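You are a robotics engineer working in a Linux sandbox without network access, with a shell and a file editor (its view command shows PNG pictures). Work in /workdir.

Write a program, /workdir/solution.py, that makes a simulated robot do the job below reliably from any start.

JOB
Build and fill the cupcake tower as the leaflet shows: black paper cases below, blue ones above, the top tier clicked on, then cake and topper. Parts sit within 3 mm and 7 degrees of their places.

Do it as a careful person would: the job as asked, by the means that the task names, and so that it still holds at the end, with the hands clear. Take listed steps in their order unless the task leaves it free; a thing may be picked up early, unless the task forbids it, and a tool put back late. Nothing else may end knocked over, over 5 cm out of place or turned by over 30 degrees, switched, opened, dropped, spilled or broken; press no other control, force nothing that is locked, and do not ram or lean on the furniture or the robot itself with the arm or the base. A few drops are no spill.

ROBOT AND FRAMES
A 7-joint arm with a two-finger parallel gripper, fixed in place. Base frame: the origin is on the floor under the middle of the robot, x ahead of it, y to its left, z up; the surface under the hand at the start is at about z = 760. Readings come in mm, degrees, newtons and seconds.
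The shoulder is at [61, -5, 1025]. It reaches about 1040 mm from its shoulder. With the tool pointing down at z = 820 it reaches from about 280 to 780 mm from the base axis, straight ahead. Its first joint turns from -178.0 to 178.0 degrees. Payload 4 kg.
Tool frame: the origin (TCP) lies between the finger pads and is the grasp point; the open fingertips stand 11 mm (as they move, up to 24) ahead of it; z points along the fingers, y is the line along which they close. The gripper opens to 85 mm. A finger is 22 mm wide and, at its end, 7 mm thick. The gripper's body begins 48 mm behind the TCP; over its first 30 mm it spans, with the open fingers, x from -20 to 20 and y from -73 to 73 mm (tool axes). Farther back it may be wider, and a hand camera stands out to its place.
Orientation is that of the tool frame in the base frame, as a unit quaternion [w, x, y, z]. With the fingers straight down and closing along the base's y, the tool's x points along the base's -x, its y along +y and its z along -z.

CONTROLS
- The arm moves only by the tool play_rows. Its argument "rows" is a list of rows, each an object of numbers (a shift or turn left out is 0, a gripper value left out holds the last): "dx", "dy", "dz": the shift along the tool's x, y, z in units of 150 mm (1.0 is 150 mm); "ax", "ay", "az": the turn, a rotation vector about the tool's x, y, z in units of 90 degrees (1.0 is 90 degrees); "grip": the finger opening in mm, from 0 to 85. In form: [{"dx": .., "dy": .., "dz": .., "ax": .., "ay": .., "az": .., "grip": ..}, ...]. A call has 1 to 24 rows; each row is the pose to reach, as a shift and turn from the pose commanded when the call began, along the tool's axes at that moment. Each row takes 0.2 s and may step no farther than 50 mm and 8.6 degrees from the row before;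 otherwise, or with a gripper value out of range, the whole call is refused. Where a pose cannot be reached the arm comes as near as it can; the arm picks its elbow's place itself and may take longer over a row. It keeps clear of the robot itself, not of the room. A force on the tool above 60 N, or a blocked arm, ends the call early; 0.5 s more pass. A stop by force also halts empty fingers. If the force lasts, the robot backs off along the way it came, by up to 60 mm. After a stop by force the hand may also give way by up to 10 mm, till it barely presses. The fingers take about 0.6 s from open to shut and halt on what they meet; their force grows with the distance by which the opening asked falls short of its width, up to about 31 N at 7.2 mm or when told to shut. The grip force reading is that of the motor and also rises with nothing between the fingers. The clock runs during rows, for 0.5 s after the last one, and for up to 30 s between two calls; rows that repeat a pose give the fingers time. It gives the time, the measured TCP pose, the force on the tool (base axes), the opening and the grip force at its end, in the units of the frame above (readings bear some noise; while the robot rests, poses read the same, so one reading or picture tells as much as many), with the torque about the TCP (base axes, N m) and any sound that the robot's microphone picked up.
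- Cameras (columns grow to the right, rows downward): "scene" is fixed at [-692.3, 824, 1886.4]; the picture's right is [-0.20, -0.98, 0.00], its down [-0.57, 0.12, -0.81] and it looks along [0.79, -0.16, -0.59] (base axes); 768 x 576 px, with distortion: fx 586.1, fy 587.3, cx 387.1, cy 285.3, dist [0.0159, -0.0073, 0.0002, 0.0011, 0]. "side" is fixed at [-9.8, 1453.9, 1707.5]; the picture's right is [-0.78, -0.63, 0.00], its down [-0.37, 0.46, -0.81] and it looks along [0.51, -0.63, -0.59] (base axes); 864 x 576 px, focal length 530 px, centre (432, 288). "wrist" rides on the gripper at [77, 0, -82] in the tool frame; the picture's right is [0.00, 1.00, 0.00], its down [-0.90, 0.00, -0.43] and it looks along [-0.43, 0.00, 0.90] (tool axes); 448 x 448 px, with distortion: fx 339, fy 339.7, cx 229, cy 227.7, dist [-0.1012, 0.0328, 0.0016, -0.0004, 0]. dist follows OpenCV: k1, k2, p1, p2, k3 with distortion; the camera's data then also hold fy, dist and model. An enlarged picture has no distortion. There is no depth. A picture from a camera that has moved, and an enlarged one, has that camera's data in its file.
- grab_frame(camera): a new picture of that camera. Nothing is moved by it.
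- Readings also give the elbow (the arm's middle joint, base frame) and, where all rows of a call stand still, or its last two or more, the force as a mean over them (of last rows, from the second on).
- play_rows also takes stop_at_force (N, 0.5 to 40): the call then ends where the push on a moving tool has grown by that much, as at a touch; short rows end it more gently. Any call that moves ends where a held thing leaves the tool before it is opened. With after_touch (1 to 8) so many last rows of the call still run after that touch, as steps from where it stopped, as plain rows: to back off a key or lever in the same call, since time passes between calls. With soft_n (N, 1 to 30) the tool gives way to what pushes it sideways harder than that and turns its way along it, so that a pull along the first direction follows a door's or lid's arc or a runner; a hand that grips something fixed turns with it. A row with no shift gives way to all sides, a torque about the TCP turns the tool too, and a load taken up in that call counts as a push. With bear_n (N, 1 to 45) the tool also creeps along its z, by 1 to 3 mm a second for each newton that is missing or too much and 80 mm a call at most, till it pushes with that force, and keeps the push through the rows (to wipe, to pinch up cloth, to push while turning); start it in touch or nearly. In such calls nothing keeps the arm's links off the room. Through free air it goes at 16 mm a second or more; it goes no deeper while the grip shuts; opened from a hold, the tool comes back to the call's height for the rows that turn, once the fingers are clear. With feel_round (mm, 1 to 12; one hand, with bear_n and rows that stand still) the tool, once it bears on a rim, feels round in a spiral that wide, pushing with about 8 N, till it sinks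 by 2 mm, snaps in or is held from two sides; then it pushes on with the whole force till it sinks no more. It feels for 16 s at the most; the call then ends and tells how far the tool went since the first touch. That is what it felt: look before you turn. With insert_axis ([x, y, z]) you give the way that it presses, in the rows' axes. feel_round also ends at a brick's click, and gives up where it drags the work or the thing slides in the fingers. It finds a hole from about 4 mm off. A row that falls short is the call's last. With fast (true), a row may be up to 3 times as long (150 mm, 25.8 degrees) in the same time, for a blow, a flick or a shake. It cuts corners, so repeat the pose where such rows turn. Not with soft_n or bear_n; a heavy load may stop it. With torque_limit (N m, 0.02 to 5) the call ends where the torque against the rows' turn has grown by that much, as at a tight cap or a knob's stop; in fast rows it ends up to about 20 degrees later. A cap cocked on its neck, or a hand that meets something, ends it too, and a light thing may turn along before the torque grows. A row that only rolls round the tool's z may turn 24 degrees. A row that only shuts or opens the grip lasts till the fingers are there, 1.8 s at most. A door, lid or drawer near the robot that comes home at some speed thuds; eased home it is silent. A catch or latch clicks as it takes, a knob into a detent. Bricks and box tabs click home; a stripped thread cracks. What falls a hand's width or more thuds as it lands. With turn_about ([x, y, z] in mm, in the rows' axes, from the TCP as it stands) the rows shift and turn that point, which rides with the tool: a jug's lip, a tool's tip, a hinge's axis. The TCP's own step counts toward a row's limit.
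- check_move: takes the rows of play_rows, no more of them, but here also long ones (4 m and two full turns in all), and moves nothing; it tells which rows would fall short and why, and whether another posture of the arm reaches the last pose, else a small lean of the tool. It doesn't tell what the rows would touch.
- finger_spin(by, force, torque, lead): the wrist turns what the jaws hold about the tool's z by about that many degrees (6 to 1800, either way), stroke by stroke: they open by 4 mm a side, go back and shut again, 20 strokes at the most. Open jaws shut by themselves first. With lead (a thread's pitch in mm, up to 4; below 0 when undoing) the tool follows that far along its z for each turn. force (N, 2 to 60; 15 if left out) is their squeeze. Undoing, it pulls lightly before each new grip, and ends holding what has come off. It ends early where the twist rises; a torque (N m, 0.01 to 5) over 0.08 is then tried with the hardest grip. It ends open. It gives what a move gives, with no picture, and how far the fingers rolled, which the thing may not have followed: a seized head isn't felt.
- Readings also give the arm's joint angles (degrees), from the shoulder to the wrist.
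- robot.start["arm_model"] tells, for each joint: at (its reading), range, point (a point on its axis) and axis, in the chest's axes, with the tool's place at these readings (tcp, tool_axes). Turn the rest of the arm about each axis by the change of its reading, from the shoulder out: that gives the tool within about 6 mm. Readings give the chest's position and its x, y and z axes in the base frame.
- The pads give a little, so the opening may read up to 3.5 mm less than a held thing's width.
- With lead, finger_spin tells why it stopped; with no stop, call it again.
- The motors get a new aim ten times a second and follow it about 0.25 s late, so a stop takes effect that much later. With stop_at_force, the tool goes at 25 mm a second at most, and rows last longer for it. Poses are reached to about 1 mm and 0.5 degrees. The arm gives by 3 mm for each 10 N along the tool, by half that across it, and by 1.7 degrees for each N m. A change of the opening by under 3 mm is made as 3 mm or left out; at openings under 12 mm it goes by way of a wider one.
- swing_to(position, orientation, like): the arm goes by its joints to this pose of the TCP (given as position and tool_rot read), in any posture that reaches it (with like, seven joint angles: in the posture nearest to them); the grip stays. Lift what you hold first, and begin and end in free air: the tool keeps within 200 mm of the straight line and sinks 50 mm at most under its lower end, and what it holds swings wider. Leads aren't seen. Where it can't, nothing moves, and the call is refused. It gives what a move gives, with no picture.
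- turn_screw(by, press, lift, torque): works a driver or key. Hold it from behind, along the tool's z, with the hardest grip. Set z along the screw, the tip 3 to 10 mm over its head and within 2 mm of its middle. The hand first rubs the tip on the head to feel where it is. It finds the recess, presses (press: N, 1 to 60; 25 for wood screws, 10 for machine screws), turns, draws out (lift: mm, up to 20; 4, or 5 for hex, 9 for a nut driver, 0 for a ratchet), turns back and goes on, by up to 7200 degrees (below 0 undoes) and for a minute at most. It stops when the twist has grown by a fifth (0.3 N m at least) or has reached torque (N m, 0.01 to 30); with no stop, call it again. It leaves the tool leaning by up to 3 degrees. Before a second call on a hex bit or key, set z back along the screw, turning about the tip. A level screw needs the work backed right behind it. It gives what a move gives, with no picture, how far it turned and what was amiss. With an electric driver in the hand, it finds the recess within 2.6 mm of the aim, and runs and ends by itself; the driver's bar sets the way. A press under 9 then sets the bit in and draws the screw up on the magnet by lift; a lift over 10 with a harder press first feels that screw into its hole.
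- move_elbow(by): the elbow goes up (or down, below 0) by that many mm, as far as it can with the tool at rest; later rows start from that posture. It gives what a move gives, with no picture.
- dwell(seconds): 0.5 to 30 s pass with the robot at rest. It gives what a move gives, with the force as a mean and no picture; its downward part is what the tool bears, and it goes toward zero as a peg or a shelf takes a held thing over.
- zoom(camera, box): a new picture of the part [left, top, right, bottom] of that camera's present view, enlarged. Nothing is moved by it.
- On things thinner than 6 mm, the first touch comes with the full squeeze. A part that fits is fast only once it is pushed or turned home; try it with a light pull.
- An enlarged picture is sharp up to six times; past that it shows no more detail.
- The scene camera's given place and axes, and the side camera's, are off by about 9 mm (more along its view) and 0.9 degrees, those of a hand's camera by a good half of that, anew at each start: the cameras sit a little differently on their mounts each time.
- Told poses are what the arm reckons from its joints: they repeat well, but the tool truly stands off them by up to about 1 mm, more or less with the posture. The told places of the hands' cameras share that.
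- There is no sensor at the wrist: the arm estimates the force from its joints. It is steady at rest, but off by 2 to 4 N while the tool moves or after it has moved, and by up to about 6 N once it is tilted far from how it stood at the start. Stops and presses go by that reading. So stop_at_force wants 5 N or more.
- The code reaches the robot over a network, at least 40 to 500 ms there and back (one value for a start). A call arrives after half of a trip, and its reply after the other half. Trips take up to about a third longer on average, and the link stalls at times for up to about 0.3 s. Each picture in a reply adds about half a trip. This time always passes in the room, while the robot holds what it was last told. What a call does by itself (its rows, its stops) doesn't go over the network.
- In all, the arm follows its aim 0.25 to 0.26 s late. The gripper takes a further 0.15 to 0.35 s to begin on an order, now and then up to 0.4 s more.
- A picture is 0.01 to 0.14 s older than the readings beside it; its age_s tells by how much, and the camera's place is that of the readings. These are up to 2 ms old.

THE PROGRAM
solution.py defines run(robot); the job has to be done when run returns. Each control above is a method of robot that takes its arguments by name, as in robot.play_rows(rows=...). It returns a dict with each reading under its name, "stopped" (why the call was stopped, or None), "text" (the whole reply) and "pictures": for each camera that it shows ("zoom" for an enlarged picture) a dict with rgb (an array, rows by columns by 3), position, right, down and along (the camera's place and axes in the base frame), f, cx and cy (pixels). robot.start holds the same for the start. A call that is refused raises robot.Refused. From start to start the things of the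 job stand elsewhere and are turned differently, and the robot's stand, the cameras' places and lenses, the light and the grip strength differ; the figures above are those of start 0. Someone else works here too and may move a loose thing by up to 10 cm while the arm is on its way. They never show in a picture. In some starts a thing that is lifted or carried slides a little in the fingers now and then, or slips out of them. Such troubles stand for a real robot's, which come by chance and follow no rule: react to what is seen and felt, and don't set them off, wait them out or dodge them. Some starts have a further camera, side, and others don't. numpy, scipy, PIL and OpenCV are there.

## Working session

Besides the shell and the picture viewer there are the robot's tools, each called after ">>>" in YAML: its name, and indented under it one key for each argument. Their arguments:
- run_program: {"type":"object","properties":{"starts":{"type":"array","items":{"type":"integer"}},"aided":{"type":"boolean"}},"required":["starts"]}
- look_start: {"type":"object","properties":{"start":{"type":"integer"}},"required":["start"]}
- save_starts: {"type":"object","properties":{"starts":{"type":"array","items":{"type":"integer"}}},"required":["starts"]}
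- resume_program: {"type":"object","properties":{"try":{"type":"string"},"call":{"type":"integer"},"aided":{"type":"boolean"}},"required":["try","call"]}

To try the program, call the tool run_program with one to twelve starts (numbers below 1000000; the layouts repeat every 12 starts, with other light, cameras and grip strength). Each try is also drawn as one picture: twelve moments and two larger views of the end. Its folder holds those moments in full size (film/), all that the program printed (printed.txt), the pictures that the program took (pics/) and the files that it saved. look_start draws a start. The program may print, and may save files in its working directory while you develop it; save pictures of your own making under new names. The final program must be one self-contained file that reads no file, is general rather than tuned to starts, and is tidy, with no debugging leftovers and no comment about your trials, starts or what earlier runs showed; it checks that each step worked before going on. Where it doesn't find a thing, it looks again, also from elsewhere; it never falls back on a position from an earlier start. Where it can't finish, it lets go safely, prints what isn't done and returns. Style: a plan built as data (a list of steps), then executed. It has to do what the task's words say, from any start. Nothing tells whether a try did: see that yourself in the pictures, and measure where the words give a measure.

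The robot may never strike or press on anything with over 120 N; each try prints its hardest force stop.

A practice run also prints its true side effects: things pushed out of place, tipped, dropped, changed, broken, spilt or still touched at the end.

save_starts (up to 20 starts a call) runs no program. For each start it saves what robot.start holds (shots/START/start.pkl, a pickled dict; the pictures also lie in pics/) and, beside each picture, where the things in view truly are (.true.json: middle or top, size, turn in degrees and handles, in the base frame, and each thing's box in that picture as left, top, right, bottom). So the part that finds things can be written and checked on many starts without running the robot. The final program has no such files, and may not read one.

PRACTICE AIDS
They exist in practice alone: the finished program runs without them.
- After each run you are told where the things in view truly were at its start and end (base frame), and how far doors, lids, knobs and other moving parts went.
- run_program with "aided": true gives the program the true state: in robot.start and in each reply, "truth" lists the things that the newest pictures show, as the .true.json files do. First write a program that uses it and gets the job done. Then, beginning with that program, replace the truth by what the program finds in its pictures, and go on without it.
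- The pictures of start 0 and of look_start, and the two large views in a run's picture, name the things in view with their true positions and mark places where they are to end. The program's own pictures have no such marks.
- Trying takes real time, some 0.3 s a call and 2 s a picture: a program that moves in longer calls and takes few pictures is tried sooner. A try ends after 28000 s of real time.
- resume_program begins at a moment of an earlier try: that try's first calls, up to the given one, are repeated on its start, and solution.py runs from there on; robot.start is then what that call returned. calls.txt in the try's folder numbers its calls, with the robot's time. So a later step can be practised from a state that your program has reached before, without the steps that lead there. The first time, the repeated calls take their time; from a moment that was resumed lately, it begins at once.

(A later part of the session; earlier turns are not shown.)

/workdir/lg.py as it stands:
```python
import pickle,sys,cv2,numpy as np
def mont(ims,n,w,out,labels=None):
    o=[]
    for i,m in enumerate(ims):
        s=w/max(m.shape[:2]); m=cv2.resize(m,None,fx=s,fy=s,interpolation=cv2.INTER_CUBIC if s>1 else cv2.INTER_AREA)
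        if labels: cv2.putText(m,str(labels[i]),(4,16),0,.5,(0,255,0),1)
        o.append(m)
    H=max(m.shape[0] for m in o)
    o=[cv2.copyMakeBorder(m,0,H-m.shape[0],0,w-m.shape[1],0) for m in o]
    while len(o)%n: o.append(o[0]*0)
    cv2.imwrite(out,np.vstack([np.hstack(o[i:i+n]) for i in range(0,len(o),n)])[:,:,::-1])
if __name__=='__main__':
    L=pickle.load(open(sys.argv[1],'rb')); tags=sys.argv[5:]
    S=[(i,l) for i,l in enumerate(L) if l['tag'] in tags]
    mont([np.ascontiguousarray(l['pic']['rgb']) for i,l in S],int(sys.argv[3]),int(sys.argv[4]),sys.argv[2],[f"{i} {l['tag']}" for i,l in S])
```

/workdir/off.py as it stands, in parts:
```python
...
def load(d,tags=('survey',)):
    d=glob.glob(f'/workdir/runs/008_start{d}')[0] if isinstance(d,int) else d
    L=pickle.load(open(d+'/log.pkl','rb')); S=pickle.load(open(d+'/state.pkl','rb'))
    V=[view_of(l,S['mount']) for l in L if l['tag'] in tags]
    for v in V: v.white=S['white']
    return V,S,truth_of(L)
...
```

```bash
cd /workdir; cat dev.py; cat exp7.py; cat exp14.py; cat build.py; cat tr.sh sl.sh raw.sh; cat fake.py; ls runs/036_start70; head -c 1500 runs/036_start70/printed.txt
```

```text
# ---- development helpers (not part of the final program)
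import pickle, time as _time
_LOG=[]
def P(*a):
    with open('log.txt','a') as f: f.write(' '.join(str(x) for x in a)+'\n')
class Spy:
    """logs every call and keeps the pictures"""
    def __init__(s,robot): s._r=robot; s.start=robot.start; s.Refused=robot.Refused; s.state=robot.start; s.truth=robot.start.get('truth'); s.n=0
    def __getattr__(s,name):
        def call(**kw):
            r=getattr(s._r,name)(**kw); s.n+=1
            if r.get('truth'): s.truth=r['truth']
            if 'position' in r:
                s.state=r
                extra=[l for l in r['text'].split('\n') if l.split(':')[0] not in ('clock','position','tool_rot','ft_force','ft_torque','opening','grip_force','joint angles','elbow','chest position','chest axes') and not l.startswith('joints allow')]
                o={k:v for k,v in kw.items() if k!='rows'}
                g=kw['rows'][-1].get('grip') if 'rows' in kw else None
                P('  #%d'%s.n,name[:4],len(kw.get('rows',[])),'g=%.1f'%g if g is not None else '',o or '',r['clock'],r['position'],'j',[int(round(x)) for x in r['joint angles']],'F',r['ft_force'],'o',r['opening'],r['grip_force'],r['stopped'] or '',extra or '')
            elif r['pictures']:
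                pic=list(r['pictures'].values())[0]
                _LOG.append(dict(n=s.n,tag=TAG[0],pic=pic,state={k:v for k,v in s.state.items() if k not in('pictures','truth','arm_model')},truth=r.get('truth')))
                P('  #%d'%s.n,'pic',len(_LOG)-1,TAG[0],kw.get('box'))
            else: P('  #%d'%s.n,name,r['text'][:200])
            return r
        return call
    def save(s): pickle.dump(_LOG,open('log.pkl','wb'))
TAG=['']
def sh(T): return f'{T[:3,3].round(1)} y{bearing(T[:3,0]):.1f} t{tilt_of(T):.1f}'
def DEBUG(what,name,T,T0,met,rt):
    D=inv(T0)@T; P(what,name[-12:],sh(T),'d',(T[:3,3]-T0[:3,3]).round(1),turn_of(T@inv(T0)).round(1),'met %.2f rate %.2f'%(met,rt))
def dump(b): pickle.dump(dict(mount=b.eyes.mount,white=b.eyes.white,table=b.room.table,cloth=b.room.cloth,things=[(t.kind.name,t.pose) for t in b.room.things]),open('state.pkl','wb'))
KINDS={k.name:k for k in (BOTTOM,MIDDLE,TOP,CAKE,RED_PILLAR,BLUE_PILLAR,TOPPER,CHOCOLATE,VANILLA)}
_SNAPS={}
def snap(b,i):
    """the builder's state before step i, for resume_program"""
    r=b.robot; th=b.room.things
    _SNAPS[i]=dict(n=r.n,mount=b.eyes.mount,white=b.eyes.white,table=b.room.table,level=b.room.level,cloth=None if b.room.cloth is None else b.room.cloth.astype(np.float16),
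        things=[(t.kind.name,t.pose,t.seated) for t in th],done=[th.index(s.thing) if s.thing else None for s in b.plan],
        start={k:v for k,v in r.start.items() if k in('arm_model','chest position')},wrist={k:(v if k!='rgb' else v.shape) for k,v in b.eyes.wrist.items()})
    pickle.dump(_SNAPS,open('snaps.pkl','wb'))
def restore(robot,S):
    robot.start=dict(robot.start,**S['start']); robot.start['pictures']={'wrist':dict(S['wrist'],rgb=np.zeros(S['wrist']['rgb'],np.uint8))}; robot.n=S['n']
    b=Builder(robot,make_plan()); b.eyes.mount,b.eyes.white=S['mount'],S['white']; b.room.table,b.room.level,b.room.cloth=S['table'],S['level'],S['cloth'].astype(float)
    b.room.things=[Thing(KINDS[n],T,s) for n,T,s in S['things']]
    for s,k in zip(b.plan,S['done']): s.thing=None if k is None else b.room.things[k]
    return b
SKIP=(); RESUME=None; LAST=99
def run(robot):
    robot=Spy(robot)
    if RESUME:
        import base64,zlib
        first,S=pickle.loads(zlib.decompress(base64.b64decode(RESUME))); b=restore(robot,S); dump(b)
    else: first,b=0,Builder(robot,make_plan())
    try:
        for i,step in enumerate(b.plan):
            if i<first or i in SKIP or i>LAST: continue
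            snap(b,i); P('=== step',i,step.kind.name,'call',robot.n); f=b.carry_out(step)
            if i==0: dump(b)
            if f: b.hand.let_go(); P('FAILED',f); print('FAILED',i,f); break
        else: print('DONE')
    finally: robot.save()
# lets parts fall on purpose, to exercise the recovery
RATE={'cup':.2,'other':.4}; SKIP=()
def run(robot):
    robot=Spy(robot); b=Builder(robot,make_plan()); rng=np.random.default_rng(int(abs(robot.start['position'][0]*10+robot.start['pictures']['wrist']['rgb'].sum()))); left=[None]; orig=b.arm.play; out=[]
    def play(poses,grip=None,**opt):
        if left[0] is not None and b.arm.load is not None and grip is None and not opt:
            cum=np.cumsum(norm(np.diff(np.array([b.arm.command]+list(poses))[:,:3,3],axis=0)))
            if cum[-1]>left[0]:
                k=int(np.argmax(cum>left[0])); left[0]=None; hold=b.hand.hold; orig(poses[:k+1])
                P('DROP',b.arm.load.kind.name,apply(inv(b.room.table),(b.arm.pose@b.arm.load.pose)[:3,3]).round()); out.append(str(i))
                orig([b.arm.command]*3,hold.width+14); orig([b.arm.command]*4,hold.squeeze)
                if not b.arm.load.kind.soft: return "the held thing left the tool"
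                return orig(poses[k+1:]) if len(poses)>k+1 else None
            left[0]-=cum[-1]
        return orig(poses,grip,**opt)
    b.arm.play=play
    try:
        for i,step in enumerate(b.plan):
            if i in SKIP: continue
            cup=step.kind in (CHOCOLATE,VANILLA)
            left[0]=rng.uniform(40,380) if i and rng.random()<RATE['cup' if cup else 'other'] else None
            snap(b,i); P('=== step',i,step.kind.name,'call',robot.n); f=b.carry_out(step)
            if i==0: dump(b)
            if f:
                b.hand.let_go(); P('FAILED',f); out.append('FAILED %d'%i)
                if not cup: break
        print('drops',*out)
    finally: robot.save()
import glob,sys
s=''.join(open(f).read() for f in sorted(glob.glob('/workdir/src/*.py')))
for f in sys.argv[1:]: s+='\n\n'+open(f).read()
open('/workdir/solution.py','w').write(s.rstrip()+'\n')
#!/bin/bash
# troubles and oddities of a run: tr.sh RUN
for d in /workdir/runs/$1*; do echo "## $(basename $d): $(cat $d/printed.txt | tail -1)"
awk '/^=== step/{s=$3; c=$NF} /TROUBLE|FAILED|DROP/{print "  s" s "@" c, $0} /^judge/{n[s]++; if(n[s]>1) print "  s" s, "again", $0} /^dragged/{printf "  s%s dragged %.1f\n", s, $2}' $d/log.txt | cut -c1-130 | uniq -c | sed -E 's/^ +1 //; s/^ +//'
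done
#!/bin/bash
# short log: sl.sh RUN [from-step]
f=$(ls -d /workdir/runs/$1*)/log.txt
sed -n "/=== step ${2:-1} /,\$p" $f | grep -v '^  #' | grep -v '^merits' | sed -E 's/^measure /m /; s/ rate 0.00//; s/ +/ /g' | cut -c1-150
#!/bin/bash
# raw.sh RUN 'from-regex' N : compact raw log
f=$(ls -d /workdir/runs/$1*)/log.txt
sed -n "/$2/,\$p" $f | sed -E 's/j \[[^]]*\] //; s/\[.mean force: [^]]*\]//; s/: the force on.*/ FORCE/; s/; the commanded.*//; s/ +/ /g; s/ rate 0.00//; s/.stop_at_force.: //; s/ play / /' | grep -v '^load -\?[2468]0' | cut -c1-120 | head -$3
# offline planning test: a robot that follows rows exactly, eyes that always agree
from off import *
import off
class Fake:
    Refused=KeyError
    def __init__(s,start): s.start=start; s.n=0; s.rows=0; s.state=dict(start); s.arm=None
    def play_rows(s,rows,**kw):
        s.n+=1; s.rows+=len(rows); r=rows[-1]; a=s.arm
        Ts=[a.command@pose(np.array([r['dx'],r['dy'],r['dz']])*150,np.array([r['ax'],r['ay'],r['az']])*90) for r in rows]
        for A,B in zip([a.pose]+Ts,Ts): assert norm(A[:3,3]-B[:3,3])<50 and norm(turn_of(inv(A)@B))<8.6,(norm(turn_of(inv(A)@B)))
        sp,tw,be,ro=a.posture([a.pose]+Ts); ro=np.unwrap(ro,period=360); ro-=360*np.round((ro[0]-s.state['joint angles'][6])/360)
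        x,y,z,w=Rotation.from_matrix(Ts[-1][:3,:3]).as_quat(); o=r.get('grip',s.state['opening'])
        if 'grip' in r and s.b.hand.hold and o<s.b.hand.hold.width: o=s.b.hand.hold.width
        s.state=dict(position=Ts[-1][:3,3].tolist(),tool_rot=[w,x,y,z],opening=o,grip_force=5,stopped=None,text='click',**{'joint angles':[0,0,0,0,tw[-1],be[-1],ro[-1]]}); return s.state
    def __getattr__(s,k): return lambda **kw:s.state
def setup(st):
    S=pickle.load(open(f'runs/008_start{st}/found.pkl','rb')); start=pickle.load(open(f'shots/{st%12}/start.pkl','rb'))
    f=Fake(start); plan=make_plan(); b=Builder(f,plan); f.arm=b.arm; f.b=b
    b.room.table,b.room.cloth,b.room.level=S['table'],S['cloth'],S['table'][2,3]
    bare=S['cloth']>0; b.room.cloth=np.where(bare,S['cloth'],GRID*(.5-distance_transform_edt(~bare)))
    b.room.things=[Thing(KINDS[n],T) for n,T in S['things']]; plan[0].thing=b.room.things[0]; plan[0].thing.seated=True
    b.eyes.view=lambda *a,**k:type('V',(),dict(eye=(b.arm.pose@LENS)[:3,3])); b.eyes.measure=b.eyes.inspect=lambda *a,**k:True; b.hand.look_at_load=lambda *a:[]; b.eyes.measure_slide=b.hand.sees_load=lambda:True
    return f,plan,b
if __name__=='__main__':
  for st in map(int,sys.argv[1:]):
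    f,plan,b=setup(st); t0=time.time(); o=[]
    pk=b.hand.pick
    def spy(thing,seats,joint):
        t=tilt_of(thing.pose); pk(thing,seats,joint); o.append(('[park t%d>%d]'%(t,tilt_of(seats[0])) if joint is TABLE else '[t%d]'%t if t>9 else '')+"%d"%(180-tilt_of(b.arm.load.pose))+("x" if thing.kind is TOPPER and b.hand.hold.width>20 else ""))
    b.hand.pick=spy; rl=b.hand.release
    def spy2(seat):
        if norm(seat[:2,3]-b.room.things[0].pose[:2,3])>100: o.append('<d%d z%d y%d>'%(norm(seat[:3,3]-b.hand.origin[:3,3]),*apply(inv(b.room.table),seat[:3,3])[[2,1]].round()))
        return rl(seat)
    b.hand.release=spy2
    for step in plan[1:]:
        try: b.judge(step,b.put(step,True),*FAIR_FIT); assert step.thing
        except Trouble as e:
            o.append(str(e)); b.arm.load=None; t=Thing(step.kind,b.seats(step)[0],True); step.thing=t; b.room.things.append(t)
    print(st,f.n,f.rows,'%.0fs'%(time.time()-t0),' '.join(o),flush=True)
calls.txt
film
film.png
log.pkl
log.txt
pics
printed.txt
snaps.pkl
solution.py
state.pkl
drops FAILED 0
```

>>> save_starts:
  starts: [70]

```text
shots/70: start.pkl, pics/000_scene.true.json, pics/000_wrist.true.json, pics/000_side.true.json
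```

```bash
cd /workdir; for d in runs/0{32,34,35,36}_*; do echo -n "$(basename $d) "; grep -m2 -E '^  #[0-9]+ (move|play)' $d/log.txt | sed -E 's/.*(move|play).* (j \[[^]]*\]).*/\1 \2/' | tr '\n' ' '; echo -n " minj2 "; grep -oE 'j \[[^]]*\]' $d/log.txt | tr -d 'j[],' | awk 'BEGIN{m=999;M=0}{if($2<m)m=$2; a=$3<0?-$3:$3; if(a>M)M=a}END{print m, "maxj3", M}'; done
```

```text
032_start37 move j [9, 27, -15, 79, 7, 75, 155] play j [57, 48, -12, 25, 9, 107, 98]  minj2 15 maxj3 46
032_start39 play j [68, 34, 1, 52, 0, 94, 101] play j [81, 44, 11, 53, 7, 87, 74]  minj2 8 maxj3 53
032_start40 play j [64, 32, 9, 56, -5, 93, 103] play j [73, 50, 18, 43, 0, 92, 78]  minj2 16 maxj3 50
032_start42 play j [75, 34, 6, 52, -4, 94, 102] play j [85, 42, 14, 58, 5, 85, 74]  minj2 16 maxj3 62
032_start43 play j [2, 14, 1, 84, 0, 81, -44] play j [-4, 21, -25, 75, 8, 86, 73]  minj2 4 maxj3 67
032_start45 move j [-13, 15, -41, 99, 10, 70, 150] play j [46, 40, -35, 46, 22, 98, 89]  minj2 9 maxj3 64
032_start46 play j [56, 43, 8, 35, -6, 102, 104] play j [66, 52, 16, 38, 1, 94, 78]  minj2 12 maxj3 61
032_start47 play j [50, 41, -16, 40, 10, 100, 96] play j [61, 52, -6, 37, 18, 96, 71]  minj2 14 maxj3 46
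032_start48 play j [62, 32, 4, 56, -3, 92, 102] play j [75, 50, 14, 42, 4, 93, 76]  minj2 22 maxj3 48
034_start49 play j [57, 44, -18, 34, 12, 103, 96] play j [68, 55, -8, 32, 20, 98, 71]  minj2 24 maxj3 44
034_start50 play j [59, 40, 12, 40, -8, 100, 104] play j [69, 50, 22, 42, -3, 92, 79]  minj2 12 maxj3 51
034_start51 play j [66, 34, 5, 52, -3, 94, 102] play j [82, 44, 13, 54, 5, 86, 74]  minj2 9 maxj3 54
034_start52 move j [10, 11, -19, 97, 4, 73, 150] play j [51, 39, -18, 45, 11, 98, 95]  minj2 11 maxj3 51
034_start53 play j [63, 33, -2, 54, 1, 93, 100] play j [77, 43, 6, 56, 10, 86, 71]  minj2 14 maxj3 61
034_start54 play j [57, 31, -24, 59, 12, 92, 92] play j [73, 42, -12, 58, 21, 87, 64]  minj2 11 maxj3 45
034_start55 play j [29, 12, 20, 86, -5, 83, 101] play j [40, 30, 25, 81, 2, 76, 73]  minj2 0 maxj3 66
034_start56 play j [63, 35, 14, 51, -8, 95, 105] play j [76, 52, 20, 38, -1, 94, 79]  minj2 17 maxj3 48
034_start57 play j [47, 29, -23, 62, 10, 90, 91] play j [61, 45, -12, 53, 22, 89, 65]  minj2 10 maxj3 57
034_start58 play j [50, 46, 16, 29, -12, 106, 105] play j [69, 51, 25, 40, -5, 94, 80]  minj2 10 maxj3 59
034_start59 move j [-29, 13, -39, 88, 8, 81, 170] play j [27, 52, -25, 19, 20, 110, 97]  minj2 13 maxj3 47
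034_start60 play j [62, 44, 1, 33, -1, 103, 101] play j [74, 49, 12, 44, 5, 92, 76]  minj2 20 maxj3 41
035_start49 play j [57, 44, -18, 35, 12, 102, 96] play j [68, 55, -7, 31, 20, 99, 72]  minj2 18 maxj3 40
035_start52 move j [12, 11, -17, 97, 3, 73, 150] play j [51, 39, -19, 45, 12, 98, 95]  minj2 11 maxj3 42
035_start54 play j [57, 32, -24, 59, 12, 92, 92] play j [73, 42, -12, 58, 21, 87, 64]  minj2 14 maxj3 40
035_start55 play j [29, 12, 20, 86, -5, 83, 101] play j [39, 30, 24, 81, 2, 76, 73]  minj2 1 maxj3 87
035_start57 play j [47, 29, -23, 63, 11, 90, 91] play j [62, 45, -13, 52, 22, 90, 65]  minj2 16 maxj3 60
035_start58 play j [50, 47, 16, 29, -12, 106, 106] play j [68, 53, 26, 38, -6, 95, 80]  minj2 19 maxj3 51
036_start61 play j [65, 50, 6, 22, -6, 109, 103] play j [73, 58, 15, 26, 2, 101, 78]  minj2 14 maxj3 56
036_start62 play j [60, 48, 6, 26, -6, 107, 103] play j [70, 49, 19, 45, 0, 91, 78]  minj2 10 maxj3 55
036_start63 play j [64, 30, -5, 59, 2, 91, 98] play j [79, 44, 6, 52, 10, 88, 72]  minj2 7 maxj3 64
036_start64 play j [57, 50, 2, 22, -2, 108, 102] play j [69, 52, 13, 36, 4, 95, 77]  minj2 15 maxj3 55
036_start65 play j [62, 30, -2, 59, 0, 91, 99] play j [78, 43, 7, 54, 9, 87, 72]  minj2 9 maxj3 63
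036_start66 play j [68, 33, 1, 54, -1, 93, 100] play j [83, 42, 10, 57, 8, 86, 72]  minj2 8 maxj3 61
036_start67 play j [24, 18, 23, 79, -8, 85, 105] play j [40, 32, 27, 79, 1, 76, 74]  minj2 0 maxj3 68
036_start68 play j [62, 37, 0, 46, 0, 97, 101] play j [71, 54, 11, 33, 5, 97, 77]  minj2 16 maxj3 61
036_start69 play j [50, 42, 1, 36, -1, 102, 101] play j [71, 42, 9, 57, 8, 85, 72]  minj2 10 maxj3 67
036_start70 move j [131, -17, 123, 82, 14, 89, 173] play j [175, -43, 90, 74, 44, 102, 90]  minj2 -43 maxj3 123
```

```bash
cd /workdir; python3 - <<'E'
import pickle,glob
import numpy as np
for d in sorted(glob.glob('shots/*'),key=lambda d:int(d.split('/')[1])):
    s=pickle.load(open(d+'/start.pkl','rb'))
    print(d,s['position'],s['joint angles'],s['elbow'],s['chest position'])
print(s['arm_model'])
E
```

```text
shots/0 [482.8, 249.2, 1040.5] [15.5, 27.7, -24.8, 73.8, 11.4, 80.9, 140.4] [248.0, 46.0, 1398.8] [-0.1, 0.1, 1024.6]
shots/1 [332.1, 318.5, 1050.5] [49.3, 15.5, -0.1, 87.5, 0.0, 77.0, 130.7] [136.9, 80.9, 1429.9] [-0.0, 0.0, 1024.9]
shots/2 [540.7, -3.1, 1017.2] [-38.2, 47.4, -81.1, 78.4, 46.7, 91.4, 142.7] [293.1, -197.0, 1314.1] [-0.0, 0.1, 1024.8]
shots/3 [44.2, 373.8, 1115.6] [91.1, 8.2, -1.4, 84.7, 0.2, 87.0, 87.5] [64.1, 60.0, 1440.9] [-0.0, -0.1, 1024.7]
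shots/4 [311.2, 298.6, 1095.3] [48.6, 10.7, -1.3, 85.5, 0.2, 83.8, 130.1] [115.0, 54.8, 1438.0] [0.1, 0.2, 1024.9]
shots/5 [191.8, 399.7, 1088.7] [71.2, 14.9, -0.5, 81.2, 0.1, 83.9, 108.3] [100.2, 100.9, 1430.8] [-0.2, 0.1, 1024.9]
shots/6 [75.9, 453.0, 1058.7] [89.7, 19.8, 2.7, 79.7, -0.9, 80.5, 93.0] [65.9, 143.0, 1419.9] [0.1, -0.0, 1024.7]
shots/7 [456.0, 135.7, 1035.8] [-16.8, 23.8, -52.3, 88.3, 19.1, 77.4, 142.6] [216.0, -55.0, 1412.0] [-0.1, 0.2, 1024.8]
shots/8 [473.5, 266.8, 1059.2] [22.1, 26.5, -17.8, 70.9, 7.9, 83.7, 141.0] [234.9, 65.1, 1402.1] [-0.0, -0.0, 1024.8]
shots/9 [478.1, 257.5, 1030.6] [17.2, 27.9, -23.8, 75.1, 11.1, 79.2, 139.5] [248.0, 51.9, 1397.9] [0.1, -0.1, 1024.8]
shots/10 [497.8, -9.4, 1030.9] [-41.4, 33.1, -67.5, 85.1, 30.6, 82.1, 153.2] [223.0, -155.7, 1379.9] [-0.0, 0.1, 1024.7]
shots/11 [469.3, 275.7, 1011.9] [24.1, 27.7, -15.7, 77.7, 7.5, 75.5, 140.1] [238.9, 74.1, 1398.0] [0.2, -0.1, 1024.8]
shots/70 [459.0, -32.1, 1114.6] [123.8, -41.6, 77.6, 82.1, 42.0, 104.0, 142.2] [221.0, -223.0, 1344.1] [-0.0, 0.1, 1024.9]
{'at': [123.79, -41.61, 77.63, 82.13, 42.01, 103.99, 142.22], 'range': [[-175.0, 175.0], [-126.0, 126.0], [-175.0, 175.0], [2.0, 145.0], [-175.0, 175.0], [-117.0, 117.0], [-175.0, 175.0]], 'point': [[60.0, 0.0, -128.4], [64.5, 3.0, 0.0], [147.5, -109.6, 157.3], [221.4, -222.5, 318.8], [377.4, -95.5, 373.6], [458.5, -32.4, 399.4], [458.7, -32.2, 231.9]], 'axis': [[0.0, 0.0, 1.0], [-0.8311, -0.5561, 0.0], [-0.3693, 0.5518, -0.7477], [-0.5843, 0.4878, 0.6486], [-0.7664, -0.5944, -0.2434], [-0.6127, 0.7903, -0.0008], [-0.0019, -0.0004, 1.0]], 'slides': [False, False, False, False, False, False, False], 'tcp': [459.0, -32.2, 89.9], 'tool_axes': [[-1.0, -0.0001, -0.0019], [-0.0001, 1.0, 0.0004], [0.0019, 0.0004, -1.0]]}
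```

View /workdir/runs/036_start70/film.png

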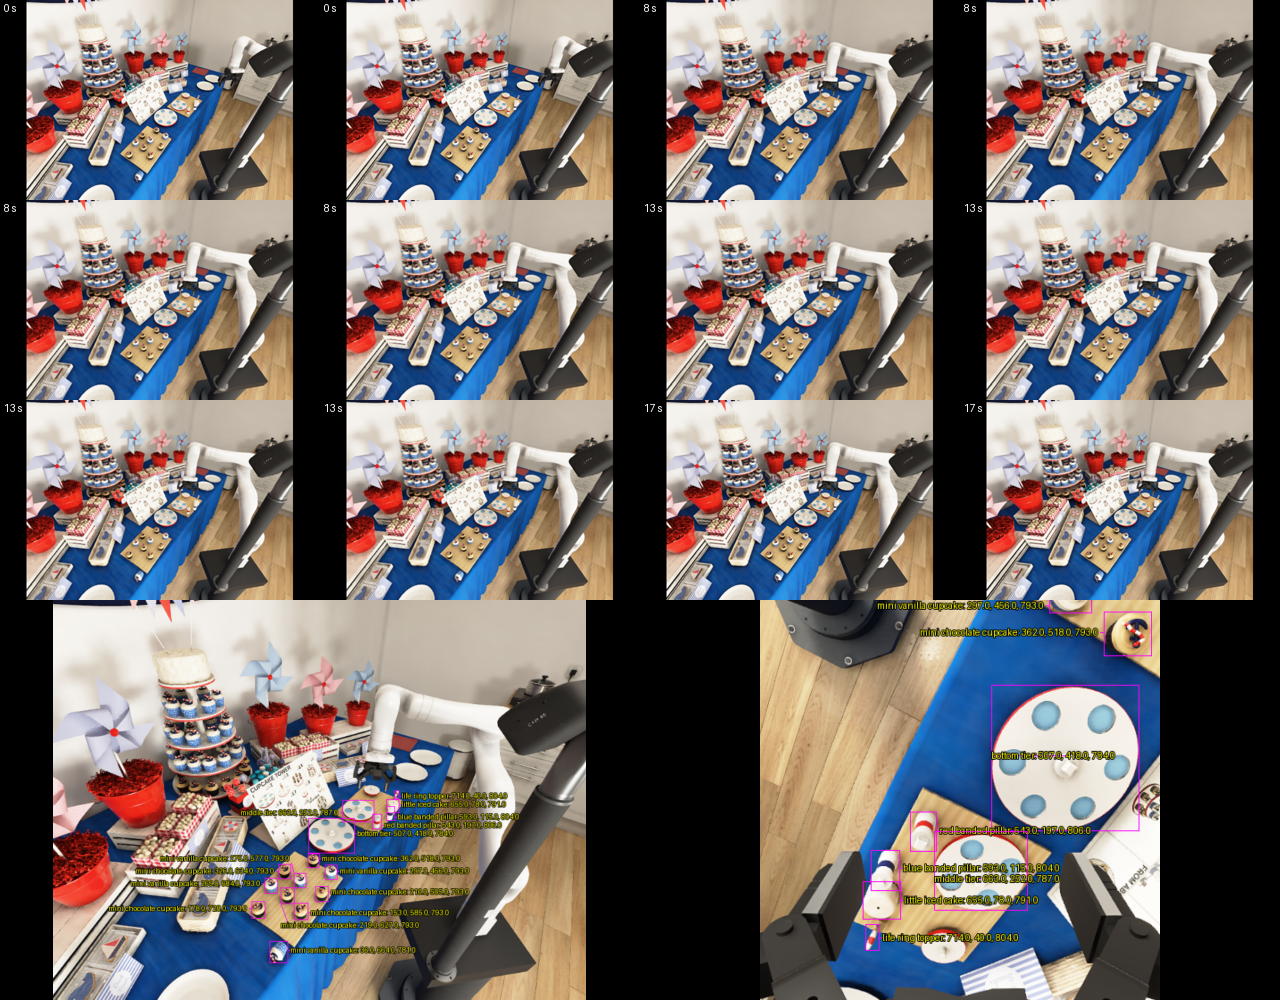

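>>> save_starts:
  starts: [1202,1210,1214,1222,1226,1234,1238,1246,1207,1219,1231,1243,1209,1211,1221,1223,1250,1258,1262,1270]

```text
shots/1202: start.pkl, pics/000_scene.true.json, pics/000_wrist.true.json, pics/000_side.true.json
shots/1210: start.pkl, pics/000_scene.true.json, pics/000_wrist.true.json, pics/000_side.true.json
shots/1214: start.pkl, pics/000_scene.true.json, pics/000_wrist.true.json, pics/000_side.true.json
shots/1222: start.pkl, pics/000_scene.true.json, pics/000_wrist.true.json, pics/000_side.true.json
shots/1226: start.pkl, pics/000_scene.true.json, pics/000_wrist.true.json, pics/000_side.true.json
shots/1234: start.pkl, pics/000_scene.true.json, pics/000_wrist.true.json, pics/000_side.true.json
shots/1238: start.pkl, pics/000_scene.true.json, pics/000_wrist.true.json, pics/000_side.true.json
shots/1246: start.pkl, pics/000_scene.true.json, pics/000_wrist.true.json, pics/000_side.true.json
shots/1207: start.pkl, pics/000_scene.true.json, pics/000_wrist.true.json, pics/000_side.true.json
shots/1219: start.pkl, pics/000_scene.true.json, pics/000_wrist.true.json, pics/000_side.true.json
shots/1231: start.pkl, pics/000_scene.true.json, pics/000_wrist.true.json, pics/000_side.true.json
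shots/1243: start.pkl, pics/000_scene.true.json, pics/000_wrist.true.json, pics/000_side.true.json
shots/1209: start.pkl, pics/000_scene.true.json, pics/000_wrist.true.json, pics/000_side.true.json
shots/1211: start.pkl, pics/000_scene.true.json, pics/000_wrist.true.json, pics/000_side.true.json
shots/1221: start.pkl, pics/000_scene.true.json, pics/000_wrist.true.json, pics/000_side.true.json
shots/1223: start.pkl, pics/000_scene.true.json, pics/000_wrist.true.json, pics/000_side.true.json
shots/1250: start.pkl, pics/000_scene.true.json, pics/000_wrist.true.json, pics/000_side.true.json
shots/1258: start.pkl, pics/000_scene.true.json, pics/000_wrist.true.json, pics/000_side.true.json
shots/1262: start.pkl, pics/000_scene.true.json, pics/000_wrist.true.json, pics/000_side.true.json
shots/1270: start.pkl, pics/000_scene.true.json, pics/000_wrist.true.json, pics/000_side.true.json
```

```bash
cd /workdir; ./tr.sh 036_start63; ./tr.sh 036_start64; ./tr.sh 036_start65; ./tr.sh 036_start66
```

```text
## 036_start63: drops 1 2 4 FAILED 7
s1@38 DROP red banded pillar [  97. -205.   90.]
s1@38 TROUBLE the red banded pillar has slipped
s2@128 DROP cupcake in a black case [  43. -144.  140.]
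s2@128 TROUBLE the cupcake in a black case has slipped
s4@240 DROP cupcake in a black case [-151.  -88.   90.]
s4@240 TROUBLE the cupcake in a black case has slipped
s6@324 TROUBLE the arm was stopped on its way: stopped in row 10: the arm was blocked (arm near the robot's body); the commanded
s6@324 TROUBLE the cupcake in a black case can't be reached
s7@491 TROUBLE no cupcake in a black case is to be seen
s7@491 TROUBLE the cupcake in a black case is no longer where it was
2   s7@491 TROUBLE the cupcake in a black case can't be reached
s7@491 FAILED the cupcake in a black case can't be reached
s9 dragged -0.8
## 036_start64: drops 9 10 FAILED 13 14 15 16
s9@210 DROP blue banded pillar [ 181. -238.  159.]
s9@210 TROUBLE the blue banded pillar has slipped
s9 dragged -0.3
s10@281 DROP cupcake in a blue case [ -56. -111.  207.]
s10@281 TROUBLE the cupcake in a blue case has slipped
s13@437 TROUBLE no cupcake in a blue case is to be seen
3   s13@437 TROUBLE the cupcake in a blue case can't be reached
s13@437 FAILED the cupcake in a blue case can't be reached
s14@568 DROP top tier [ 418. -149.  217.]
s14@568 TROUBLE the top tier has slipped
s15@632 DROP cake [ 354. -294.  249.]
s15@632 TROUBLE the cake has slipped
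s16@695 DROP topper [ 494. -296.  196.]
s16@695 TROUBLE the topper has slipped
s16 again judge [ 0.8 -1.3  0.5] turn 6.0
## 036_start65: drops 6 9 14 FAILED 14
s6@153 DROP cupcake in a black case [-333. -221.   89.]
s6@153 TROUBLE the cupcake in a black case has slipped
s7 again judge [-1.4 -0.   0.4] turn 1.1
s9@289 DROP blue banded pillar [ 295. -162.  159.]
s9@289 TROUBLE the blue banded pillar has slipped
s9 dragged 6.1
s9 dragged 1.2
s9 dragged 0.0
s10 again judge [-0.3 -1.6  0.7] turn 1.9
s14@487 DROP top tier [ 375. -140.  220.]
2   s14@487 TROUBLE the top tier has slipped
s14@487 TROUBLE no top tier is to be seen
s14@487 TROUBLE the top tier has slipped
s14@487 FAILED the top tier has slipped
## 036_start66: drops 2 10 13 FAILED 13 14 15
s2@66 DROP cupcake in a black case [-129. -172.   91.]
s2@66 TROUBLE row 1 steps farther than a row can; nothing moved
s9 dragged 0.1
s10@281 DROP cupcake in a blue case [-187. -239.   75.]
s10@281 TROUBLE the cupcake in a blue case has slipped
s13@398 DROP cupcake in a blue case [-155. -121.  209.]
s13@398 TROUBLE the cupcake in a blue case has slipped
2   s13@398 TROUBLE the cupcake in a blue case can't be reached
s13@398 TROUBLE the cupcake in a blue case is no longer where it was
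s13@398 FAILED the cupcake in a blue case is no longer where it was
s14@541 DROP top tier [ 426. -134.  127.]
s14@541 TROUBLE the top tier has slipped
s15@616 DROP cake [ 314. -277.  134.]
2   s15@616 TROUBLE the cake has slipped
```

```bash
cd /workdir; python3 - <<'E'
import pickle,glob
for d in sorted(glob.glob('shots/12??'),key=lambda d:int(d.split('/')[1])%12):
    s=pickle.load(open(d+'/start.pkl','rb'))
    print(d,int(d.split('/')[1])%12,[round(x) for x in s['position']],[round(x) for x in s['joint angles']])
E
grep -n -B8 -A12 'arm was blocked' runs/036_start63/log.txt | cut -c1-230 | head -40; grep -h 'blocked' runs/*/log.txt | grep -v TROUBLE | cut -c1-200
```

```text
shots/1202 2 [448, 106, 1109] [-30, 26, -72, 80, 24, 92, 141]
shots/1238 2 [320, 288, 1027] [46, 12, -1, 96, 0, 71, 132]
shots/1250 2 [310, 350, 1020] [52, 18, -3, 89, 1, 72, 125]
shots/1214 2 [225, 401, 1041] [66, 18, -2, 86, 1, 76, 112]
shots/1226 2 [235, 390, 1011] [64, 18, -2, 91, 1, 71, 114]
shots/1262 2 [274, 370, 1044] [58, 17, -3, 87, 1, 76, 119]
shots/1219 7 [460, 5, 1052] [-48, 45, -96, 89, 44, 95, 134]
shots/1231 7 [498, -137, 1057] [13, 24, 47, 80, -18, 83, -146]
shots/1243 7 [414, -200, 1098] [-13, 13, 22, 83, -5, 85, -145]
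shots/1207 7 [455, -70, 1054] [118, -46, 78, 92, 46, 97, 143]
shots/1221 9 [78, 368, 1095] [86, 8, -2, 89, 0, 83, 93]
shots/1209 9 [451, 90, 1048] [-31, 25, -65, 90, 23, 80, 144]
shots/1246 10 [56, 449, 1039] [89, 20, -2, 83, 1, 77, 89]
shots/1258 10 [125, 355, 1103] [79, 6, 0, 89, 0, 84, 101]
shots/1270 10 [291, 356, 1075] [56, 16, -1, 83, 0, 82, 123]
shots/1210 10 [451, 87, 1051] [-32, 25, -65, 89, 23, 81, 145]
shots/1234 10 [200, 320, 1117] [66, 5, 0, 88, 0, 87, 114]
shots/1222 10 [484, 248, 1065] [16, 27, -23, 70, 10, 85, 142]
shots/1211 11 [312, 338, 1054] [53, 16, -1, 86, 0, 78, 127]
shots/1223 11 [220, 382, 1013] [66, 16, -2, 93, 0, 70, 112]
469-  #349 move 0  {'by': 200} 814.2 [59.2, 617.5, 934.0] j [77, 41, -10, 71, -10, 59, 120] F [1.3, 2.2, 0.2] o 57.2 0.1  ['out of reach, approached as far as the arm can: row 1']
470-  #350 play 9   817.4 [-25.8, 565.0, 934.6] j [99, 35, -14, 83, 30, 57, 101] F [0.1, 0.8, -0.9] o 57.2 0.0  
471-  #351 pic 103 load [173, 171, 289, 287]
472-  #352 play 22   822.9 [37.1, 567.6, 935.0] j [97, 31, 7, 87, -4, 48, 11] F [-0.7, 1.9, 1.9] o 57.2 0.1  
473-  #353 play 22   827.9 [100.4, 569.7, 934.8] j [96, 35, 30, 86, -39, 59, -79] F [1.1, 1.6, -0.5] o 57.2 0.0  
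474-  #354 play 3   829.3 [109.0, 569.5, 934.3] j [95, 36, 32, 85, -42, 62, -93] F [-0.8, 1.5, -0.6] o 57.2 0.1  
475-  #355 pic 104 load [172, 172, 288, 288]
476-measure a black case [ 66.  642.4 785.4] y-66.4 t81.1 d [ 1.2 -1.6 -1.1] [5.3 1.9 0.8] met 0.87 rate 0.76
477:  #356 play 20   834.6 [50.2, 583.8, 934.5] j [97, 33, -3, 86, 22, 49, -127] F [1.0, 2.1, 0.1] o 57.2 0.0 stopped in row 10: the arm was blocked (arm near the robot's body); the commanded pose is now the measured one ['stops s
478:TROUBLE the arm was stopped on its way: stopped in row 10: the arm was blocked (arm near the robot's body); the commanded pose is now the measured one
479-  #357 play 14   838.2 [426.7, 361.4, 1027.4] j [40, 27, 3, 75, -11, 76, -98] F [1.3, 0.8, 0.1] o 57.2 0.1  ['stops so far: 1']
480-  #358 pic 105 recover [0, 0, 448, 448]
481-  #359 play 22   843.7 [325.2, 427.2, 1026.6] j [43, 26, -24, 79, 12, 73, -2] F [0.9, 1.1, 0.8] o 57.2 0.2  ['stops so far: 1']
482-  #360 play 19   848.2 [237.1, 482.7, 1026.8] j [50, 34, -46, 74, 34, 83, 82] F [0.1, 0.5, -0.3] o 57.2 0.0  ['stops so far: 1']
483-  #361 pic 106 recover [0, 0, 448, 448]
484-measure bottom tier [366.3 476.6 759.9] y-43.9 t0.1 d [-0.2 -0.2 -0.3] [-0.1 -0.1 -0. ] met 0.77 rate 0.47
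485-  #362 play 5   851.4 [202.2, 426.0, 953.2] j [48, 27, -50, 104, 46, 62, 80] F [-0.4, 2.0, -0.9] o 57.2 0.0  ['stops so far: 1']
486-  #363 pic 107 recover [172, 172, 288, 288]
487-  #364 move 0  {'by': 200} 853.4 [203.1, 426.4, 953.4] j [62, 22, -29, 104, 36, 55, 89] F [-0.2, 0.2, 0.5] o 57.2 0.0  ['out of reach, approached as far as the arm can: row 1', 'stops so far: 1']
488-  #365 play 22   858.5 [258.4, 397.6, 954.2] j [59, 16, -7, 109, 5, 42, 3] F [-0.1, -0.2, 0.9] o 57.2 0.0  ['stops so far: 1']
489-  #366 play 22   863.6 [314.4, 369.2, 953.8] j [56, 18, 15, 106, -28, 50, -80] F [0.9, 1.9, -0.2] o 57.2 0.1  ['stops so far: 1']
490-  #367 play 3   864.9 [322.1, 364.8, 954.2] j [56, 19, 18, 106, -31, 52, -93] F [0.6, -0.5, 0.1] o 57.2 0.1  ['stops so far: 1']
  #356 play 20   834.6 [50.2, 583.8, 934.5] j [97, 33, -3, 86, 22, 49, -127] F [1.0, 2.1, 0.1] o 57.2 0.0 stopped in row 10: the arm was blocked (arm near the robot's body); the commanded pose is now 
```

```bash
cd /workdir; ./sl.sh 036_start63 7 | sed -n '1,/=== step 8/p' | head -40; grep -n 'pic' runs/036_start63/log.txt | awk -F'#' '{split($2,a," "); if(a[1]>491 && a[1]<700) printf "%s:%s:%s ", a[1],a[3],a[4]}'; cat o44.py; cat off.py | head -60
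```

```text
=== step 7 cupcake in a black case call 491
TROUBLE no cupcake in a black case is to be seen
m bottom tier [366.2 476.5 759.9] y-43.9 t0.4 d [-0.3 -0. 0. ] [-0. 0.1 0.1] met 0.79 rate 0.20
m a black case [347.9 402.3 781.8] y-43.9 t2.7 d [-0. -0.3 -1. ] [-0.8 2.6 0.1] met 0.17 rate 0.14
m a black case [347.7 403.2 777.2] y-43.3 t6.7 d [-0.2 0.5 -5.7] [-6.7 -0.6 0.4] met 0.22 rate 0.16
m a black case [-142.3 783.8 790. ] y135.0 t81.0 d [-0. -0. 0.] [-0. -0. 0.] met 0.00 rate 0.02
m a black case [-147.4 775.3 791.7] y138.5 t83.5 d [-5.1 -8.5 1.7] [ -3.1 -0.1 -12.4] met 0.11 rate 0.02
m a black case [-142.3 783.8 790. ] y135.0 t81.0 d [-0. -0. 0.] [-0. -0. 0.] met 0.00 rate 0.02
m a black case [-142.3 783.8 790. ] y135.0 t81.0 d [-0. -0. 0.] [-0. -0. 0.] met 0.00 rate 0.02
m a black case [-149.4 773.7 790.2] y135.9 t82.0 d [ -7.1 -10.1 0.3] [-1.6 0.3 -7.9] met 0.10 rate 0.02
TROUBLE the cupcake in a black case is no longer where it was
m bottom tier [366.4 476.4 759.6] y-43.9 t0.4 d [ 0.2 -0.1 -0.3] [ 0. 0. -0.] met 0.79 rate 0.19
m a black case [347.7 402.5 781.1] y-44.0 t2.6 d [-0.4 -0.1 -1.5] [-2.2 1.4 -0.1] met 0.17 rate 0.15
m a black case [347.6 403.3 777.8] y-43.8 t6.7 d [-0.5 0.7 -4.8] [-6.7 -0.4 -0. ] met 0.24 rate 0.16
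m a black case [372.8 419.5 810. ] y-62.5 t99.3 d [0.1 0.2 3.9] [-102. -41.7 -5.8] met 0.70 rate 0.76
TROUBLE the cupcake in a black case can't be reached
m bottom tier [366.3 476.5 759.5] y-43.9 t0.4 d [-0.1 0.1 -0.2] [-0. 0. 0.1] met 0.94 rate 0.20
m a black case [347.8 402.3 780.3] y-43.9 t3.2 d [-0.2 -0.3 -2.1] [-2.9 1.3 -0.1] met 0.17 rate 0.15
m a black case [347.7 402.6 777.5] y-43.0 t7.5 d [-0.4 -0.1 -5. ] [-7.5 -0.2 0.6] met 0.24 rate 0.16
m a black case [369. 421.5 806.9] y160.8 t82.7 d [ 2.2 -0.3 1.6] [16.9 10. -4.6] met 0.31 rate 0.59
m a black case [369.4 421.6 807. ] y154.5 t83.2 d [ 2.6 -0.2 1.7] [18.5 10.5 -5.8] met 0.35 rate 0.60
m a black case [366.1 422.6 805.1] y152.5 t80.0 d [-0.7 0.8 -0.2] [23. 18.6 -5.6] met 0.29 rate 0.59
m a black case [366.8 423.2 804.9] y156.6 t81.3 d [ 0.1 1.4 -0.4] [19.4 13.9 -5.2] met 0.45 rate 0.69
m a black case [371.2 421.4 807.6] y-61.6 t90.8 d [ 4.5 -0.4 2.3] [ -7.9 -17.5 -10.6] met 0.56 rate 0.77
TROUBLE the cupcake in a black case can't be reached
FAILED the cupcake in a black case can't be reached
=== step 8 middle tier call 652
495:154:recover 499:155:recover 501:156:recover 505:157:recover 507:158:survey 509:159:survey 511:160:survey 513:161:survey 515:162:survey 517:163:survey 519:164:survey 521:165:survey 523:166:survey 527:167:survey 530:168:hover 532:169:hover 534:170:recover 537:171:recover 539:172:recover 543:173:recover 545:174:survey 547:175:survey 549:176:survey 551:177:survey 554:178:survey 556:179:survey 558:180:survey 561:181:survey 564:182:survey 566:183:survey 568:184:survey 570:185:survey 573:186:survey 575:187:survey 577:188:survey 579:189:survey 581:190:survey 585:191:survey 587:192:recover 590:193:recover 592:194:recover 596:195:recover 598:196:survey 600:197:survey 602:198:survey 605:199:survey 610:200:survey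 613:201:survey 616:202:survey 619:203:survey 622:204:survey 624:205:survey 626:206:survey 628:207:survey 632:208:survey 634:209:survey 636:210:survey 638:211:survey 640:212:survey 644:213:survey 648:214:hover 652:215:hover 655:216:hover 662:217:load 663:218:base 668:219:after 672:220:after 675:221:hover 682:222:load 683:223:base 695:224:even 698:225:after from off import *
L,S,V=opened(sys.argv[1]); ims=[]; key=sys.argv[2]
for i in map(int,sys.argv[3:]):
    ims.append(L[i]['pic']['rgb']); print(i,L[i]['tag'],[(t['centre'],t.get('tilt'),t.get('yaw')) for t in L[i]['truth'] or [] if key in t['name']][:3])
mont(ims,3,400,'v/a.png')
import glob,os
exec(''.join(open(f).read() for f in sorted(glob.glob('/workdir/'+os.environ.get('SRC','src')+'/*.py'))))
import pickle,sys,time
TAG=['']
def P(*a): pass
def DEBUG(*a): pass
from lg import mont
NAMES={'bottom tier':BOTTOM,'middle tier':MIDDLE,'mini chocolate cupcake':CHOCOLATE,'mini vanilla cupcake':VANILLA,'red banded pillar':RED_PILLAR,'blue banded pillar':BLUE_PILLAR,'little iced cake':CAKE,'life ring topper':TOPPER}
def tool_of(l):
    w,x,y,z=l['state']['tool_rot']; return pose(l['state']['position'],Rotation.from_quat([x,y,z,w]).as_rotvec(degrees=True))
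def view_of(l,mount=np.eye(4)):
    return View(l['pic'],mount,[apply(tool_of(l),c) for c in finger_corners(l['state']['opening'])])
def truth_of(L):
    T={}
    for l in L:
        for t in l['truth'] or []: T[(t['name'],tuple(np.round(np.array(t['centre'])/20)))]=t
    return list(T.values())
def draw(view,things,m=None):
    m=view.rgb.copy() if m is None else m
    for t in things:
        for p in outline(view,t.kind.lathes,t.pose,spacing=2)[1]: m[int(p[1]+.5),int(p[0]+.5)]=(0,255,0)
    return m
def load(d,tags=('survey',)):
    d=glob.glob(f'/workdir/runs/008_start{d}')[0] if isinstance(d,int) else d
    L=pickle.load(open(d+'/log.pkl','rb')); S=pickle.load(open(d+'/state.pkl','rb'))
    V=[view_of(l,S['mount']) for l in L if l['tag'] in tags]
    for v in V: v.white=S['white']
    return V,S,truth_of(L)
ALL=[MIDDLE,TOP,CAKE,RED_PILLAR,BLUE_PILLAR,TOPPER]+[CHOCOLATE]*6+[VANILLA]*4
KINDS={k.name:k for k in ALL+[BOTTOM]}
def report(found,TT):
    o=[]
    for f in found:
        m=f.middle; k=f.kind; t=min(TT,key=lambda t:norm(m[:2]-t['centre'][:2])); d=norm(m[:2]-t['centre'][:2])
        if k is TOP: o.append('top z%.1f t%d'%(f.pose[2,3],tilt_of(f.pose)))
        elif k.beads is not None and t['tilt']<5 and abs(wrap(bearing(f.pose[:3,0])-t['yaw'],180))>8: o.append('yaw%d'%wrap(bearing(f.pose[:3,0])-t['yaw'],180))
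        elif NAMES[t['name']] is not k or d>4 or abs(tilt_of(f.pose)-t['tilt'])>7 or t['tilt']>5: o.append('%s=%s d%d t%d/%d'%(k.name[-10:],t['name'][:8],d,tilt_of(f.pose),t['tilt']))
    return o,[k.name for k in Counter(ALL)-Counter(f.kind for f in found)]
def check(v,kind,T,others=(),k=2,half=None):
    """draws the expected edges: green met, red missed (with where the edge was found)"""
    m=cv2.resize(v.rgb,None,fx=k,fy=k,interpolation=cv2.INTER_CUBIC)
    pts,px,n,st,sc=outline(v,kind.lathes,T,others,max(.6,2.5*norm(T[:3,3]-v.eye)/v.f))
    if len(pts):
        off,s=find_edges(v,px,n,st,sc,1.5); ok=(s>16)&(np.abs(off/sc)<.45+.6/sc)
        for p,nn,o,ss,g in zip(px,n,off,s,ok):
            a=tuple(int(x) for x in (p+.5)*k); b=tuple(int(x) for x in (p+o*nn+.5)*k)
            cv2.circle(m,a,2,(0,255,0) if g else (255,0,0) if ss>16 else (255,0,255),-1)
            if ss>16: cv2.line(m,a,b,(255,255,0),1)
    if kind.beads is not None:
        b,f,_,_,ok=match_beads(v,kind,T)
        for p,q in zip(v.project(apply(T,b))[::8],f[::8]): cv2.circle(m,tuple(int(x) for x in (p+.5)*k),5,(0,255,0),1); cv2.circle(m,tuple(int(x) for x in (q+.5)*k),2,(0,255,255),-1)
    c=v.project(apply(T,Z*kind.height/2))*k; h=int(v.f*(half or kind.size)/norm(T[:3,3]-v.eye)*k*1.1)
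    return np.ascontiguousarray(m[max(int(c[1])-h,0):int(c[1])+h,max(int(c[0])-h,0):int(c[0])+h])
def opened(d):
    d=glob.glob(f'/workdir/runs/{d}*')[0]
    L=pickle.load(open(d+'/log.pkl','rb')); S=pickle.load(open(d+'/state.pkl','rb'))
    def V(i):
        v=view_of(L[i],S['mount']); v.white=S['white']; return v
    return L,S,V
```

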